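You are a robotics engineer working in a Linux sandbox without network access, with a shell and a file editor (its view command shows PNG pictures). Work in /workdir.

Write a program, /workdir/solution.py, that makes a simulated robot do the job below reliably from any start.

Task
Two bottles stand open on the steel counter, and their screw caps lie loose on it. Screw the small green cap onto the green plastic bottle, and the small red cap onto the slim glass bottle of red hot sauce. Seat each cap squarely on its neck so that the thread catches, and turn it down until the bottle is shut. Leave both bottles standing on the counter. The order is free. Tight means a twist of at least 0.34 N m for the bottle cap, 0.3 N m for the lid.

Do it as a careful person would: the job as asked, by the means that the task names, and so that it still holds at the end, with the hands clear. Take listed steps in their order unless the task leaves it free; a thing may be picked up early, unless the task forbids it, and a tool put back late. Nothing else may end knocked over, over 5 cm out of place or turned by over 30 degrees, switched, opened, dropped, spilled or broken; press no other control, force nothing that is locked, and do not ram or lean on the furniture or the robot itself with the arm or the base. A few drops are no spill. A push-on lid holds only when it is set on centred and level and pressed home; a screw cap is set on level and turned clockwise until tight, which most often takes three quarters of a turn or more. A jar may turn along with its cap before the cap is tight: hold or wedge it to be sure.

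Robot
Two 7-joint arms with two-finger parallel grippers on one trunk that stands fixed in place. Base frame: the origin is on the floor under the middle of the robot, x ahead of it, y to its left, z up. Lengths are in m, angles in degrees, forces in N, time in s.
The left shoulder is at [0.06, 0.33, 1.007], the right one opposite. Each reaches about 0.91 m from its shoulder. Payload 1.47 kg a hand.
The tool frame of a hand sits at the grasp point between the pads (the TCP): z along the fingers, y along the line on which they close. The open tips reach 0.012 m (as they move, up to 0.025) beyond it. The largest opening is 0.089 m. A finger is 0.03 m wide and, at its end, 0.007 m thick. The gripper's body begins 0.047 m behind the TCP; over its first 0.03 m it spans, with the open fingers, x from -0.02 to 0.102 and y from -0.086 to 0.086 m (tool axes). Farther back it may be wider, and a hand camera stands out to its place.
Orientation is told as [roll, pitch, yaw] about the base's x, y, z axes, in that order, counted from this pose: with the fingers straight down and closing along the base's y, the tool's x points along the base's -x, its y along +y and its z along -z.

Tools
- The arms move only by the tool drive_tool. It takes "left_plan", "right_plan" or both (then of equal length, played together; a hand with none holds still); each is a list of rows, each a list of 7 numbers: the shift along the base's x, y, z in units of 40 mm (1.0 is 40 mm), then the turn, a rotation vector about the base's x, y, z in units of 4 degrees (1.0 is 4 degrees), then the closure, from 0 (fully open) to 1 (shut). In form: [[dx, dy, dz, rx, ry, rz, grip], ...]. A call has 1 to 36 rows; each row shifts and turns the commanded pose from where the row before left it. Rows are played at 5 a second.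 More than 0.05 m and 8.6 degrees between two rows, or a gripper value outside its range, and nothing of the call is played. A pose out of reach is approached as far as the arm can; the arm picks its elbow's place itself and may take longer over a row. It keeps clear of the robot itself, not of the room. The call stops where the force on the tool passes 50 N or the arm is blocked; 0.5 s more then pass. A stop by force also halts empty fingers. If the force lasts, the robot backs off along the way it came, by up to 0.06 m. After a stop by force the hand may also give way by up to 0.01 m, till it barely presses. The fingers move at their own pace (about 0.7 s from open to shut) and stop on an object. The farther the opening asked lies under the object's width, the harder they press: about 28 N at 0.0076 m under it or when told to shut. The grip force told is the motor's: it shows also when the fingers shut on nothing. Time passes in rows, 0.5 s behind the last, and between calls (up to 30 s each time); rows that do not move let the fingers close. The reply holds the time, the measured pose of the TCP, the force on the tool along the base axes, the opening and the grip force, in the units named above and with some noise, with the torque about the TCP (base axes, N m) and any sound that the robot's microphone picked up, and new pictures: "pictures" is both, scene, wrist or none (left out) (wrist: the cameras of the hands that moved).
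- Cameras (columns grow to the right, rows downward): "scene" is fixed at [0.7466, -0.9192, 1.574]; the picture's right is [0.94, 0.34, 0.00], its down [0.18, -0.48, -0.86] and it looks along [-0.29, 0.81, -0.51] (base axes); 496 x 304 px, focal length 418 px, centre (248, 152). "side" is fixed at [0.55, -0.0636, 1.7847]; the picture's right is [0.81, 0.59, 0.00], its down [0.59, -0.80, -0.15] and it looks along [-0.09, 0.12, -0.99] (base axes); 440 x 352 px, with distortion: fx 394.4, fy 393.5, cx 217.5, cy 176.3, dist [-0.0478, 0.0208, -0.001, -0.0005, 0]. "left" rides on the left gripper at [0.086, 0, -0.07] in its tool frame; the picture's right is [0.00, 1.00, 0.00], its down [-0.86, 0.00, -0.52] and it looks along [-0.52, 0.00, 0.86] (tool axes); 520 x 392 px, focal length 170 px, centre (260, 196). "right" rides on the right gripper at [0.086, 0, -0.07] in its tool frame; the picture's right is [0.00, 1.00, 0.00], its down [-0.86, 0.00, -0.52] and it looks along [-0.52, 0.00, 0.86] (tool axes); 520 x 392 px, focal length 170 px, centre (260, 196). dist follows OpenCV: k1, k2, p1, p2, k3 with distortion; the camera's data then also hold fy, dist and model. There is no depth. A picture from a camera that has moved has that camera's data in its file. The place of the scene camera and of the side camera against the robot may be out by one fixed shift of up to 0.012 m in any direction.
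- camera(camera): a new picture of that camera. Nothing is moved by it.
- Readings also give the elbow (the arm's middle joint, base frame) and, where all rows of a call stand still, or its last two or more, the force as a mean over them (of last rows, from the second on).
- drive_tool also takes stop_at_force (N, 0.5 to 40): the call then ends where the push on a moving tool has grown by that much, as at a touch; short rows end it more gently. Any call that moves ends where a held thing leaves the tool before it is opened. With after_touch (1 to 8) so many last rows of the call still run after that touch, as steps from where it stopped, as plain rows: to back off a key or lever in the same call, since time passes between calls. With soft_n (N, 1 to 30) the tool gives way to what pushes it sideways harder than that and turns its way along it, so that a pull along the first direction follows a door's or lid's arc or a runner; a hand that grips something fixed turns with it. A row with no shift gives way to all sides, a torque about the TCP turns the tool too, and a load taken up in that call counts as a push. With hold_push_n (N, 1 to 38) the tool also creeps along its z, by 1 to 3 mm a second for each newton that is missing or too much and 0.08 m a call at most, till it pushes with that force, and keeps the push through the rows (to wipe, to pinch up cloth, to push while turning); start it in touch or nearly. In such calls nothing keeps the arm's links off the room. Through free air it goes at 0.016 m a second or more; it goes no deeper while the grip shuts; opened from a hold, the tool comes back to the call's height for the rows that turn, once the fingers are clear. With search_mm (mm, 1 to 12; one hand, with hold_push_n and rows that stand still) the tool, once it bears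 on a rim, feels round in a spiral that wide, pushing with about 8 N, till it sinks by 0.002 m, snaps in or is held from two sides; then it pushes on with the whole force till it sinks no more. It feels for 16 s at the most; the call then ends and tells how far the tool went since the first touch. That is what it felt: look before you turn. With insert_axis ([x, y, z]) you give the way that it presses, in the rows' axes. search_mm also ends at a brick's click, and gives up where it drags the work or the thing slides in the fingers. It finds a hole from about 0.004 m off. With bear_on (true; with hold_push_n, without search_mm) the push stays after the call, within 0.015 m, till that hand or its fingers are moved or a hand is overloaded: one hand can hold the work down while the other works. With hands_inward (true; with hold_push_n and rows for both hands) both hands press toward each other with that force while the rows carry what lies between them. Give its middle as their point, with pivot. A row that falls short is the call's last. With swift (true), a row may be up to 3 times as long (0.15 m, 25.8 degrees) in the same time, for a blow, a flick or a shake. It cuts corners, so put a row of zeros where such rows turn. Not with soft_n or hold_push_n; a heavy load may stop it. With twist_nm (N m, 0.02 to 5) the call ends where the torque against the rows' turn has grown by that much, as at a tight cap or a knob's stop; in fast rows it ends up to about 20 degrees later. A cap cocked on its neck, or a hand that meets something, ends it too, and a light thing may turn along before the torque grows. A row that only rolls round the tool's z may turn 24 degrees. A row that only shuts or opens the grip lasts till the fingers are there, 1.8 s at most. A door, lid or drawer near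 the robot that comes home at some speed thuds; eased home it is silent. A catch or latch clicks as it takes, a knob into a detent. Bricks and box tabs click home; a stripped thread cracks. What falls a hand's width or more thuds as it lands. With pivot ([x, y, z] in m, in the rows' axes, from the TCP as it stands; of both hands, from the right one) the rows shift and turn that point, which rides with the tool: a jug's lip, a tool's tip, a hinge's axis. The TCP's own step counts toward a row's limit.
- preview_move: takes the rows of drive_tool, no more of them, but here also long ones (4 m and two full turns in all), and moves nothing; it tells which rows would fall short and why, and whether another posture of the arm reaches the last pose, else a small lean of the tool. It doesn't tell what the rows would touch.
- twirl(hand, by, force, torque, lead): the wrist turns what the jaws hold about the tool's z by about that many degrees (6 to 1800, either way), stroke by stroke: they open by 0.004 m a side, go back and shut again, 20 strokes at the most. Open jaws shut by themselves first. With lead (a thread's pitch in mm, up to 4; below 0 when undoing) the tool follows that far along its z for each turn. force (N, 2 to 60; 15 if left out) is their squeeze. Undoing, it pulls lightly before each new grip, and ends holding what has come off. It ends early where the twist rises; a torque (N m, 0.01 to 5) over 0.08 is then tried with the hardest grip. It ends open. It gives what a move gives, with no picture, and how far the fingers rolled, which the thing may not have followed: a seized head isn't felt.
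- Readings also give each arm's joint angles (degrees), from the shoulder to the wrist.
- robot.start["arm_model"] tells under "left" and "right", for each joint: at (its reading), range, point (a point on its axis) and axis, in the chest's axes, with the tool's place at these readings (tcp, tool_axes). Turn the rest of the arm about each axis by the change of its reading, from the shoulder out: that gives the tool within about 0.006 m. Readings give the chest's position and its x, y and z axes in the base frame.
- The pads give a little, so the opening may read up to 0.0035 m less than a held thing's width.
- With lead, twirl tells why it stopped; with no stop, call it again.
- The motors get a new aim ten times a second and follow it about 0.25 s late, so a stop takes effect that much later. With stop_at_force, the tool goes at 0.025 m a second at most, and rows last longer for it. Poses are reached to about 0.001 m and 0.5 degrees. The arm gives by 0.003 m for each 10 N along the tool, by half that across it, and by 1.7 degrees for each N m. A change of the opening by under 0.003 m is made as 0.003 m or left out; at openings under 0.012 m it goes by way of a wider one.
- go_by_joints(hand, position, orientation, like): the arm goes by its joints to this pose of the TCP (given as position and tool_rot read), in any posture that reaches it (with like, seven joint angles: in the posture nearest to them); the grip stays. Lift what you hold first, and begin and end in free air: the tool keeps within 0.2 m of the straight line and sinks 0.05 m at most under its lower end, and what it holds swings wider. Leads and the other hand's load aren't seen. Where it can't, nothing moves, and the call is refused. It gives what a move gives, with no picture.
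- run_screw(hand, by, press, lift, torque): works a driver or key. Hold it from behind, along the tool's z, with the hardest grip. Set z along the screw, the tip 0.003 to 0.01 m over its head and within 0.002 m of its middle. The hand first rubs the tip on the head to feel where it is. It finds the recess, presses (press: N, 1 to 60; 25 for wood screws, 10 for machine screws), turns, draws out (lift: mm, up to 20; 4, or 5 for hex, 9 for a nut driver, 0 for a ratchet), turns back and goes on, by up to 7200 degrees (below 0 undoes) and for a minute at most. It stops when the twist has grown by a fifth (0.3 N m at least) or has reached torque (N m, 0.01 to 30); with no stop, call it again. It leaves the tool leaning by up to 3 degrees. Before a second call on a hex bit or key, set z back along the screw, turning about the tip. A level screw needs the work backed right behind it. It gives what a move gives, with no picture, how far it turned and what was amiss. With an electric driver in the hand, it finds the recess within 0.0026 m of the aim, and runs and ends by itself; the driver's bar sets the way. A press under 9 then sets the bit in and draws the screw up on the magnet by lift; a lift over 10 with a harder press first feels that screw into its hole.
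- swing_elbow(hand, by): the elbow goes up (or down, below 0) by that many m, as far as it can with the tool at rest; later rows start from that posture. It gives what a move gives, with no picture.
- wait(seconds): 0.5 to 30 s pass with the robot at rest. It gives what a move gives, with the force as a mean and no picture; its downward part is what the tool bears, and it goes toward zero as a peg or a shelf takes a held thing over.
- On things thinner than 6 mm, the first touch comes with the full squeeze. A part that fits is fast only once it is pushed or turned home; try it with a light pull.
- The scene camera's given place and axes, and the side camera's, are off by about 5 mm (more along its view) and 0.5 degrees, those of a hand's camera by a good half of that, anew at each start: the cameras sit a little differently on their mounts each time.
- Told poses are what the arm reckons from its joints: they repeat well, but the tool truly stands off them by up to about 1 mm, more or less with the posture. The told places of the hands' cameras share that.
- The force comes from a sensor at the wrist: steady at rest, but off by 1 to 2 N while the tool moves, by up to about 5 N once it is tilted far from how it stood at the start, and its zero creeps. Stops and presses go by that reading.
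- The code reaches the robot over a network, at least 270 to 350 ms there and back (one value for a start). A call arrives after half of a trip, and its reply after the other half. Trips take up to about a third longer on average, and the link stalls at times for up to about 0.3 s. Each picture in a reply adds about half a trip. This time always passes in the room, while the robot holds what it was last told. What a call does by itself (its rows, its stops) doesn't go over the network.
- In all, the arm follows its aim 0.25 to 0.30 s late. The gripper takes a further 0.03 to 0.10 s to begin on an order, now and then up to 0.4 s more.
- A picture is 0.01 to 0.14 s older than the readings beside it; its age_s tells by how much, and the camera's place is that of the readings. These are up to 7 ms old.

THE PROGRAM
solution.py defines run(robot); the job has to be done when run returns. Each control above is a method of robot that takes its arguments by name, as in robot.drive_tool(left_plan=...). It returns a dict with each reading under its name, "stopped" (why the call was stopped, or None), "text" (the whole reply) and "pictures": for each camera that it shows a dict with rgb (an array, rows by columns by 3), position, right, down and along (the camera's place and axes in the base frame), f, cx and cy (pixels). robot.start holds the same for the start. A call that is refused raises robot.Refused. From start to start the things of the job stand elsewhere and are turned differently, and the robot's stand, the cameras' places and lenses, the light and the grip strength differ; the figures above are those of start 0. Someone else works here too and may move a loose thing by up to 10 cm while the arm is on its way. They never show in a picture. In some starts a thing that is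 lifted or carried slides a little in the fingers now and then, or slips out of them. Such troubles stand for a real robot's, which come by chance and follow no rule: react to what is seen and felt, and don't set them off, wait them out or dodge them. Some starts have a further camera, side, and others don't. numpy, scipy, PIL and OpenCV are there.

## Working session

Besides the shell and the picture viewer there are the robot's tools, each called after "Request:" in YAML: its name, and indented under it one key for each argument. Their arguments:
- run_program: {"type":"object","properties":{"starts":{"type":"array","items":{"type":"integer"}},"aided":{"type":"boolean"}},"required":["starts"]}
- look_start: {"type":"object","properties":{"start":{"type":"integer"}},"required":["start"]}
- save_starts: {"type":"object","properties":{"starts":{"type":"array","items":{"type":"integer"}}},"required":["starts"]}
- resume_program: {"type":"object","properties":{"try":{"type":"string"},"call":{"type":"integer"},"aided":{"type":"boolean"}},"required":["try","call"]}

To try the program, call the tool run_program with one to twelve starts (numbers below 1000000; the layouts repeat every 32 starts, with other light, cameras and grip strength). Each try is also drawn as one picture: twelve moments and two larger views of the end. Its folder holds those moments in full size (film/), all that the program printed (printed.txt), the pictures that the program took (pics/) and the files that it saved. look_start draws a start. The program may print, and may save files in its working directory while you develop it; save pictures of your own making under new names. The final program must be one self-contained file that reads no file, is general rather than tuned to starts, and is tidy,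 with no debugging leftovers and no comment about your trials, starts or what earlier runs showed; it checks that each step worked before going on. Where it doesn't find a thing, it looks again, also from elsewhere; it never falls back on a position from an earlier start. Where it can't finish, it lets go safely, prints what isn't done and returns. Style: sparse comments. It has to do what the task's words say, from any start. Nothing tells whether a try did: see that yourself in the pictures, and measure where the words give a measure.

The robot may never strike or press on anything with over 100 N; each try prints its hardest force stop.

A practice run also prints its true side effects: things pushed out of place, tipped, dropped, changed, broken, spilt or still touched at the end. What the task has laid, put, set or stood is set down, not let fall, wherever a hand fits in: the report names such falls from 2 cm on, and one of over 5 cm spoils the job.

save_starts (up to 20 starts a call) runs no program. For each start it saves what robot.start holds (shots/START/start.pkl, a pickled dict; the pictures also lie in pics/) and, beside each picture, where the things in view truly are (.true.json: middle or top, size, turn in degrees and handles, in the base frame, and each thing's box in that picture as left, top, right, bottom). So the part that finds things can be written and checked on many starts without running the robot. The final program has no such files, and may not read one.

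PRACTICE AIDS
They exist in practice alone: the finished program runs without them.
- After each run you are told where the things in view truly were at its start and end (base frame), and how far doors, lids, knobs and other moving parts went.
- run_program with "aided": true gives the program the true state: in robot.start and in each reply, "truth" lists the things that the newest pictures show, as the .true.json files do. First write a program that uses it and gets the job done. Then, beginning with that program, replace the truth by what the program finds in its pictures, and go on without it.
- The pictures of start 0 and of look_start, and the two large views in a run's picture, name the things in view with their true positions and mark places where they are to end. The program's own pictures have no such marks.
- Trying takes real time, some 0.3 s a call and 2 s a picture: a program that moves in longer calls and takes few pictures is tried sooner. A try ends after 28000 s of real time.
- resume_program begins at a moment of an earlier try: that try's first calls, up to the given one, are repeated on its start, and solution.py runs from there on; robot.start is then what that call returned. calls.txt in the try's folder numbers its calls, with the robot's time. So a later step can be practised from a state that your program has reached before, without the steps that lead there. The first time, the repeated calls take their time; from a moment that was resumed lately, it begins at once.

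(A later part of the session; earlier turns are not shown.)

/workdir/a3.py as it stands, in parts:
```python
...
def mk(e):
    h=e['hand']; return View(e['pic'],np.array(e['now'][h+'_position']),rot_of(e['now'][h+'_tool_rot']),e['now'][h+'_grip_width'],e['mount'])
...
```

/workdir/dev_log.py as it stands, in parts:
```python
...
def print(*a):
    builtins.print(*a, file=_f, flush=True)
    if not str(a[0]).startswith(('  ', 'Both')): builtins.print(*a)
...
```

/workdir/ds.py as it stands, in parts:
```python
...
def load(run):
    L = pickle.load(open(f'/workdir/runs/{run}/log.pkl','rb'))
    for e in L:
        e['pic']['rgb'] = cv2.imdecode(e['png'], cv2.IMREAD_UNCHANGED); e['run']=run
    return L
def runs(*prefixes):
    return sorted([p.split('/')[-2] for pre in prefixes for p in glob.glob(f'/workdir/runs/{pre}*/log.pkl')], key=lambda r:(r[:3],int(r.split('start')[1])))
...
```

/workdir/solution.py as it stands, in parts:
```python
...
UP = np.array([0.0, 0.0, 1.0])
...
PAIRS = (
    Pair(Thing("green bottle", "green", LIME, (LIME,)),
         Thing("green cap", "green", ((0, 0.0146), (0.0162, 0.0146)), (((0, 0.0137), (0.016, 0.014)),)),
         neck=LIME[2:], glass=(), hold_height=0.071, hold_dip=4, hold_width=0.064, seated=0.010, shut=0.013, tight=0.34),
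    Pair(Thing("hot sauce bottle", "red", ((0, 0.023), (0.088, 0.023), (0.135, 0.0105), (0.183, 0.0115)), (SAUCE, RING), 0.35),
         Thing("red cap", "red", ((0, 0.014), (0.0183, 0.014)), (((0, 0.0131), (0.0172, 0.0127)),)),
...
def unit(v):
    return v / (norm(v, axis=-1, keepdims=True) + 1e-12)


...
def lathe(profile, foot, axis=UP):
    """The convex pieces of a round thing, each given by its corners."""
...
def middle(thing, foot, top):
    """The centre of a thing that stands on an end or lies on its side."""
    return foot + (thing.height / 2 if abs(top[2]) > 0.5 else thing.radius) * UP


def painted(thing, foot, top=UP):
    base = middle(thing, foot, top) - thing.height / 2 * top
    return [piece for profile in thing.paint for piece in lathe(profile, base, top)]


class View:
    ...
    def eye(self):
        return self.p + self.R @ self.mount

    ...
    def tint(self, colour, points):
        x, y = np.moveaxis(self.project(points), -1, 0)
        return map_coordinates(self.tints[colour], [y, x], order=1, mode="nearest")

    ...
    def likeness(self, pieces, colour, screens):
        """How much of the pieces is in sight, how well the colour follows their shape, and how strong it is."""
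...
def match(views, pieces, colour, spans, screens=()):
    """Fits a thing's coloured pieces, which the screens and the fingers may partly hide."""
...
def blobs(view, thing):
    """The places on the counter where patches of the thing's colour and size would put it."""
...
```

```bash
cd /workdir && export OMP_NUM_THREADS=1 && cat > b5.py <<'EOF'
import ds, pickle
from solution import *
from a3 import mk
rows=[r for r in pickle.load(open('/tmp/att.pkl','rb')) if r['run'][:3]=='032']
fits=sorted(pickle.load(open('/tmp/fits0.pkl','rb'))+pickle.load(open('/tmp/fits1.pkl','rb')),key=lambda f:f[0])
CAP={p.cap.name:p.cap for p in PAIRS}
out=[]
RS=np.arange(0,1.01,0.05)
for k,foot,tops,res in fits:
    a,b=rows[2*k:2*k+2]; cap=CAP[a['cap']]
    i=int(np.argmax([x[1] for x in res['both']])); top=tops[i]; f=foot+res['both'][i][0]; c=middle(cap,f,top)
    if i and abs(a['top'][2])>.1: continue
    vb=mk(b['e']); va=mk(a['e'])
    end=top*np.sign(top@(vb.eye-c)); face=c+cap.height/2*end
    ring=lathe(((0,cap.radius),)*2,0*face,end)[0][:36]
    lum=[np.array([-v.tint('dark',face+r*ring) for r in RS]) for v in (va,vb)]
    out.append(dict(open=end@a['top']<0,side=bool(i),cos=unit(vb.eye-face)@end,lum=lum,cap=a['cap'][0],id=(a['run'][-2:],a['i']),near=ring@unit(vb.eye-face)))
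pickle.dump(out,open('/tmp/lum.pkl','wb'))
EOF
python b5.py; cat > b6.py <<'EOF'
import pickle, numpy as np
np.set_printoptions(precision=2,suppress=True,linewidth=200)
D=pickle.load(open('/tmp/lum.pkl','rb'))
for cap in 'gr':
  for side in (0,1):
    for op in (0,1):
        S=[d for d in D if d['cap']==cap and d['side']==side and d['open']==op and d['cos']>.3]
        print(cap,side,op,len(S),np.median([np.median(d['lum'][1],1)/np.median(d['lum'][1][17]) for d in S],0)[6:])
def feats(l):
    g=np.log(l)
    step=g[17:19].mean(0)-g[11:14].mean(0); step2=g[16:19].max(0)-g[11:14].min(0)
    return dict(old=np.log(l[17:19].mean()/l[[4,8,11]].mean()),med=np.median(step),p75=np.percentile(step,75),mean=step.mean(),m2=np.median(step2),p2=np.percentile(step2,75),
      lo=np.median(g[17:19])-np.percentile(g[4:14],20), pos=np.maximum(step,0).mean(), mn=np.median(g[17:19].mean(0)-g[0:14].min(0)), mn2=np.median(g[17:19].mean(0)-g[8:14].min(0)))
for side in (0,1):
  for which in ((1,),(0,1)):
    print('side',side,'views',which)
    for name in feats(D[0]['lum'][0]):
        line=f'  {name:5s}'
        for cap in 'gr':
            S=[d for d in D if d['cap']==cap and d['side']==side and d['cos']>.3]
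            val=np.array([np.mean([feats(d['lum'][w])[name] for w in which]) for d in S]); op=np.array([d['open'] for d in S])
            line+=f' | {cap} closed {np.sort(val[~op])[-3:]} open {np.sort(val[op])[:3]}'
        print(line)
EOF
python b6.py
```

```text
g 0 0 36 [1.02 1.01 1.01 1.01 1.01 1.01 1.   1.   1.   1.   0.99 1.   1.03 1.04 1.14]
g 0 1 48 [0.38 0.36 0.35 0.34 0.35 0.36 0.38 0.39 0.41 0.47 0.63 1.   1.27 1.34 1.46]
g 1 0 31 [1.   1.   0.99 0.98 0.98 0.98 0.98 0.98 0.98 0.98 0.99 1.   1.02 1.07 1.12]
g 1 1 24 [0.82 0.8  0.78 0.79 0.79 0.78 0.75 0.73 0.71 0.73 0.84 1.   1.18 1.28 1.41]
r 0 0 30 [0.88 0.87 0.87 0.87 0.87 0.88 0.88 0.88 0.88 0.89 0.89 1.   1.16 1.22 1.22]
r 0 1 54 [0.29 0.3  0.31 0.31 0.33 0.35 0.36 0.37 0.4  0.46 0.65 1.   1.25 1.44 1.62]
r 1 0 20 [0.96 0.96 0.97 0.96 0.96 0.96 0.97 0.99 0.99 1.   0.99 1.   1.03 1.08 1.12]
r 1 1 19 [0.64 0.63 0.62 0.64 0.63 0.61 0.6  0.6  0.63 0.66 0.83 1.   1.13 1.17 1.26]
side 0 views (1,)
  old   | g closed [0.08 0.09 0.1 ] open [0.54 0.55 0.58] | r closed [0.32 0.36 0.37] open [0.46 0.47 0.52]
  med   | g closed [0.06 0.06 0.09] open [0.49 0.53 0.55] | r closed [0.33 0.34 0.34] open [0.38 0.43 0.48]
  p75   | g closed [0.1  0.11 0.13] open [0.6  0.6  0.64] | r closed [0.45 0.46 0.54] open [0.63 0.7  0.7 ]
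  mean  | g closed [0.05 0.07 0.08] open [0.58 0.59 0.59] | r closed [0.28 0.28 0.34] open [0.46 0.47 0.5 ]
  m2    | g closed [0.09 0.1  0.14] open [0.65 0.68 0.69] | r closed [0.47 0.47 0.49] open [0.52 0.55 0.61]
  p2    | g closed [0.14 0.18 0.18] open [0.71 0.77 0.8 ] | r closed [0.56 0.61 0.65] open [0.79 0.9  0.92]
  lo    | g closed [0.16 0.17 0.21] open [0.65 0.67 0.7 ] | r closed [0.39 0.4  0.42] open [1.11 1.12 1.35]
  pos   | g closed [0.06 0.07 0.08] open [0.58 0.59 0.59] | r closed [0.29 0.3  0.34] open [0.46 0.47 0.51]
  mn    | g closed [0.12 0.12 0.13] open [0.6  0.62 0.62] | r closed [0.43 0.43 0.44] open [0.64 0.67 0.78]
  mn2   | g closed [0.09 0.1  0.1 ] open [0.52 0.57 0.62] | r closed [0.37 0.38 0.38] open [0.51 0.61 0.61]
side 0 views (0, 1)
  old   | g closed [0.06 0.06 0.08] open [0.53 0.54 0.54] | r closed [0.18 0.19 0.22] open [0.51 0.55 0.56]
  med   | g closed [0.05 0.05 0.07] open [0.57 0.58 0.59] | r closed [0.2  0.22 0.23] open [0.47 0.48 0.54]
  p75   | g closed [0.08 0.1  0.1 ] open [0.64 0.7  0.71] | r closed [0.31 0.34 0.4 ] open [0.68 0.68 0.7 ]
  mean  | g closed [0.06 0.06 0.07] open [0.52 0.52 0.56] | r closed [0.15 0.18 0.2 ] open [0.47 0.51 0.54]
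  m2    | g closed [0.07 0.07 0.11] open [0.66 0.73 0.74] | r closed [0.31 0.32 0.33] open [0.61 0.62 0.69]
  p2    | g closed [0.11 0.13 0.15] open [0.72 0.85 0.88] | r closed [0.42 0.48 0.52] open [0.83 0.84 0.88]
  lo    | g closed [0.1  0.11 0.12] open [0.63 0.68 0.68] | r closed [0.23 0.23 0.28] open [1.12 1.12 1.13]
  pos   | g closed [0.06 0.06 0.07] open [0.52 0.52 0.56] | r closed [0.2  0.21 0.21] open [0.5  0.51 0.54]
  mn    | g closed [0.08 0.08 0.1 ] open [0.62 0.63 0.65] | r closed [0.26 0.29 0.32] open [0.72 0.76 0.8 ]
  mn2   | g closed [0.06 0.07 0.09] open [0.62 0.62 0.65] | r closed [0.25 0.25 0.29] open [0.58 0.64 0.65]
side 1 views (1,)
  old   | g closed [0.27 0.37 0.44] open [0.24 0.24 0.26] | r closed [0.16 0.17 0.2 ] open [0.1  0.11 0.15]
  med   | g closed [0.08 0.12 0.2 ] open [0.11 0.14 0.17] | r closed [0.12 0.16 0.18] open [-0.06  0.    0.04]
  p75   | g closed [0.33 0.47 0.61] open [0.35 0.44 0.44] | r closed [0.3  0.31 0.32] open [0.31 0.31 0.32]
  mean  | g closed [0.19 0.26 0.31] open [0.17 0.22 0.25] | r closed [0.14 0.16 0.19] open [0.07 0.12 0.13]
  m2    | g closed [0.16 0.18 0.31] open [0.16 0.21 0.23] | r closed [0.2  0.22 0.24] open [0.11 0.14 0.21]
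  p2    | g closed [0.54 0.68 0.87] open [0.42 0.51 0.52] | r closed [0.37 0.4  0.42] open [0.44 0.46 0.49]
  lo    | g closed [0.17 0.21 0.23] open [0.26 0.27 0.33] | r closed [0.16 0.19 0.2 ] open [0.37 0.41 0.47]
  pos   | g closed [0.2  0.26 0.31] open [0.19 0.24 0.27] | r closed [0.17 0.19 0.22] open [0.17 0.18 0.2 ]
  mn    | g closed [0.17 0.19 0.25] open [0.18 0.21 0.23] | r closed [0.19 0.22 0.23] open [0.26 0.27 0.29]
  mn2   | g closed [0.13 0.18 0.23] open [0.13 0.17 0.19] | r closed [0.16 0.19 0.2 ] open [0.15 0.19 0.19]
side 1 views (0, 1)
  old   | g closed [0.41 0.45 0.47] open [0.21 0.22 0.24] | r closed [0.32 0.34 0.39] open [0.06 0.07 0.1 ]
  med   | g closed [0.23 0.23 0.27] open [0.17 0.19 0.2 ] | r closed [0.15 0.18 0.18] open [-0.    0.05  0.06]
  p75   | g closed [0.53 0.56 0.58] open [0.38 0.46 0.48] | r closed [0.44 0.45 0.5 ] open [0.21 0.26 0.28]
  mean  | g closed [0.3  0.32 0.34] open [0.21 0.28 0.3 ] | r closed [0.25 0.26 0.29] open [0.04 0.12 0.12]
  m2    | g closed [0.32 0.33 0.36] open [0.22 0.26 0.3 ] | r closed [0.21 0.22 0.28] open [0.1  0.13 0.14]
  p2    | g closed [0.72 0.73 0.76] open [0.46 0.56 0.59] | r closed [0.53 0.55 0.64] open [0.35 0.35 0.39]
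  lo    | g closed [0.31 0.36 0.38] open [0.34 0.36 0.37] | r closed [0.24 0.24 0.3 ] open [0.36 0.4  0.4 ]
  pos   | g closed [0.31 0.32 0.34] open [0.23 0.3  0.32] | r closed [0.26 0.27 0.31] open [0.14 0.16 0.17]
  mn    | g closed [0.3  0.33 0.39] open [0.22 0.23 0.3 ] | r closed [0.24 0.26 0.31] open [0.22 0.22 0.23]
  mn2   | g closed [0.29 0.3  0.32] open [0.2  0.22 0.23] | r closed [0.21 0.21 0.23] open [0.14 0.15 0.17]
```

```bash
cd /workdir && export OMP_NUM_THREADS=1 && cat > b7.py <<'EOF'
import ds, pickle, sys
from solution import *
from a3 import mk
def cands(views, thing, others, tops):
    screens = [piece for other, foot in others.items() for piece in lathe(other.profile, foot)]
    tried, found = [], []
    for foot in np.vstack([blobs(view, thing) for view in views]):
        if any(norm(foot - other) < 0.01 for other in tried): continue
        tried.append(foot); row=[]
        for top in tops:
            shift, quality = match(views, painted(thing, foot, top), thing.colour, thing.radius * np.eye(3)[:2], screens)
            pieces = painted(thing, foot + shift, top)
            weight, agreement, tint = np.transpose([view.likeness(pieces, thing.colour, screens) for view in views])
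            row.append((foot+shift, weight @ agreement / (weight.sum() + 0.5) * min(1, 5 * tint.max()), quality))
        found.append(row)
    return found
TOPS=[UP]+[np.array([np.cos(a),np.sin(a),0]) for a in np.radians([0,45,90,135])]
out=[]; part=int(sys.argv[1])
for n,run in enumerate(ds.runs('027','029','030','032')):
    if n%2!=part: continue
    L=ds.load(run); seen=set()
    for i,e in enumerate(L):
        us=[u for u in e['uses'] if u[0]=='search']
        if not us: continue
        k=i
        while k>0 and L[k-1]['now'][L[k-1]['hand']+'_position'][2]>1.135 and L[k-1]['call']>L[k]['call']-5: k-=1
        views=[mk(x) for x in L[k:i+1]]
        if len(views)!=4: continue
        others={}
        for u in us:
            thing=[t for p in PAIRS for t in (p.bottle,p.cap) if t.name==u[1]][0]
            t=e['truth'].get(u[1])
            key=(u[1],tuple(np.round(t['centre'],2))) if t else None
            if 'cap' in u[1] and t and key not in seen:
                seen.add(key); out.append((run,i,u[1],t['centre'],t.get('tilt'),u[3],cands(views,thing,others,TOPS)))
            if u[3] is not None: others[thing]=u[3]
pickle.dump(out,open(f'/tmp/cands{part}.pkl','wb'))
EOF
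time (python b7.py 0 & python b7.py 1; wait)
cat > b8.py <<'EOF'
import pickle, numpy as np
np.set_printoptions(precision=3,suppress=True,linewidth=200)
D=pickle.load(open('/tmp/cands0.pkl','rb'))+pickle.load(open('/tmp/cands1.pkl','rb'))
for n in (1,5):
    T=[];F=[]
    for run,i,name,c,tilt,res,cs in D:
        best=[max(r[:n],key=lambda x:x[1]*x[2]) for r in cs]
        t=[b for b in best if np.linalg.norm(b[0][:2]-c[:2])<0.012]; f=[b for b in best if np.linalg.norm(b[0][:2]-c[:2])>0.03]
        b=max(t,key=lambda x:x[1]*x[2]) if t else (0,0,0); T.append((round(b[1]*b[2],2),round(b[1],2),round(b[2],2),run,i,name[0],tilt,c))
        for b in f: F.append((round(b[1]*b[2],2),round(b[1],2),round(b[2],2),run,i,name[0],b[0][:2]))
    print('tops',n,len(T)); 
    for t in sorted(T)[:10]: print('  T',*t)
    for t in sorted(F,key=lambda f:-f[0])[:6]: print('  F',*t)
EOF
python b8.py
```

```text
tops 1 169
  T 0 0 0 029_start32 18 g 0 [0.559, -0.076, 0.941]
  T 0 0 0 029_start34 18 g 0 [0.499, -0.106, 0.941]
  T 0 0 0 029_start37 33 g 0 [0.531, -0.081, 0.941]
  T 0 0 0 029_start38 31 g 0 [0.567, -0.004, 0.941]
  T 0.16 0.45 0.35 030_start47 15 g 90 [0.628, -0.135, 0.815]
  T 0.2 0.48 0.4 030_start47 43 r 90 [0.453, 0.317, 0.814]
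  T 0.22 0.51 0.43 030_start40 15 g 90 [0.713, 0.062, 0.819]
  T 0.25 0.55 0.45 032_start61 23 r 90 [0.527, 0.291, 0.814]
  T 0.26 0.54 0.48 032_start60 23 g 90 [0.522, -0.289, 0.815]
  T 0.26 0.55 0.47 032_start60 23 r 90 [0.523, 0.341, 0.814]
  F 0.2 0.39 0.51 027_start28 3 r [0.731 0.419]
  F 0.2 0.39 0.51 027_start28 3 r [0.731 0.418]
  F 0.2 0.4 0.5 027_start28 21 r [0.73  0.419]
  F 0.2 0.38 0.51 027_start28 56 r [0.73  0.418]
  F 0.2 0.41 0.49 029_start35 33 r [0.681 0.417]
  F 0.19 0.39 0.48 027_start25 3 r [0.726 0.42 ]
tops 5 169
  T 0 0 0 029_start32 18 g 0 [0.559, -0.076, 0.941]
  T 0 0 0 029_start34 18 g 0 [0.499, -0.106, 0.941]
  T 0 0 0 029_start37 33 g 0 [0.531, -0.081, 0.941]
  T 0 0 0 029_start38 31 g 0 [0.567, -0.004, 0.941]
  T 0.3 0.57 0.53 030_start47 43 r 90 [0.453, 0.317, 0.814]
  T 0.34 0.59 0.58 030_start47 15 g 90 [0.628, -0.135, 0.815]
  T 0.36 0.61 0.6 027_start28 21 r 90 [0.521, 0.337, 0.814]
  T 0.36 0.63 0.57 030_start47 77 r 0 [0.474, 0.311, 0.809]
  T 0.37 0.63 0.59 030_start45 34 r 90 [0.519, 0.368, 0.814]
  T 0.39 0.61 0.65 032_start53 23 g 90 [0.531, -0.343, 0.815]
  F 0.25 0.5 0.5 029_start34 3 r [0.723 0.42 ]
  F 0.25 0.49 0.5 032_start55 3 r [0.671 0.416]
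  F 0.25 0.51 0.48 030_start48 3 r [0.725 0.367]
  F 0.24 0.48 0.5 027_start25 3 r [0.722 0.419]
  F 0.24 0.46 0.51 027_start25 28 r [0.722 0.419]
  F 0.24 0.47 0.5 027_start28 34 r [0.726 0.418]
real	1m30.443s
user	2m42.873s
sys	0m0.933s
```

```bash
cd /workdir && python - <<'EOF'
import json, glob, collections, numpy as np
np.set_printoptions(precision=3,suppress=True)
A=collections.defaultdict(list)
for i in range(32):
    th={}
    for f in glob.glob(f'shots/{i}/pics/*.true.json'):
        for t in json.load(open(f))['things']: th[(t['name'],tuple(np.round(t.get('centre',t.get('top',[0,0,0])),2)))]=t
    lid=[t for t in th.values() if t['name']=='lid'][0]['centre']
    for t in th.values():
        if 'centre' in t: A[t['name']].append(np.r_[np.array(t['centre'])-(lid[0],lid[1]-0.23,0),t.get('size',[0,0,0])])
for k,v in A.items():
    v=np.array(v); print(f'{k:28s}',len(v),'min',v.min(0)[:3],'max',v.max(0)[:3],'size',v.mean(0)[3:])
EOF
```

```text
lime juice bottle            32 min [-0.068 -0.311  0.871] max [0.109 0.129 0.871] size [0.066 0.064 0.143]
hot sauce bottle             32 min [-0.079 -0.128  0.891] max [0.124 0.307 0.891] size [0.046 0.046 0.183]
lid                          32 min [0.    0.23  0.809] max [0.    0.23  0.809] size [0.028 0.028 0.018]
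bottle cap                   29 min [ 0.    -0.23   0.808] max [ 0.    -0.23   0.808] size [0.029 0.029 0.016]
slice of bread               1 min [ 0.231 -0.263  0.81 ] max [ 0.231 -0.263  0.81 ] size [0. 0. 0.]
slice of cheese              1 min [ 0.27  -0.075  0.808] max [ 0.27  -0.075  0.808] size [0. 0. 0.]
side plate                   1 min [ 0.27  -0.075  0.81 ] max [ 0.27  -0.075  0.81 ] size [0.2   0.197 0.02 ]
```

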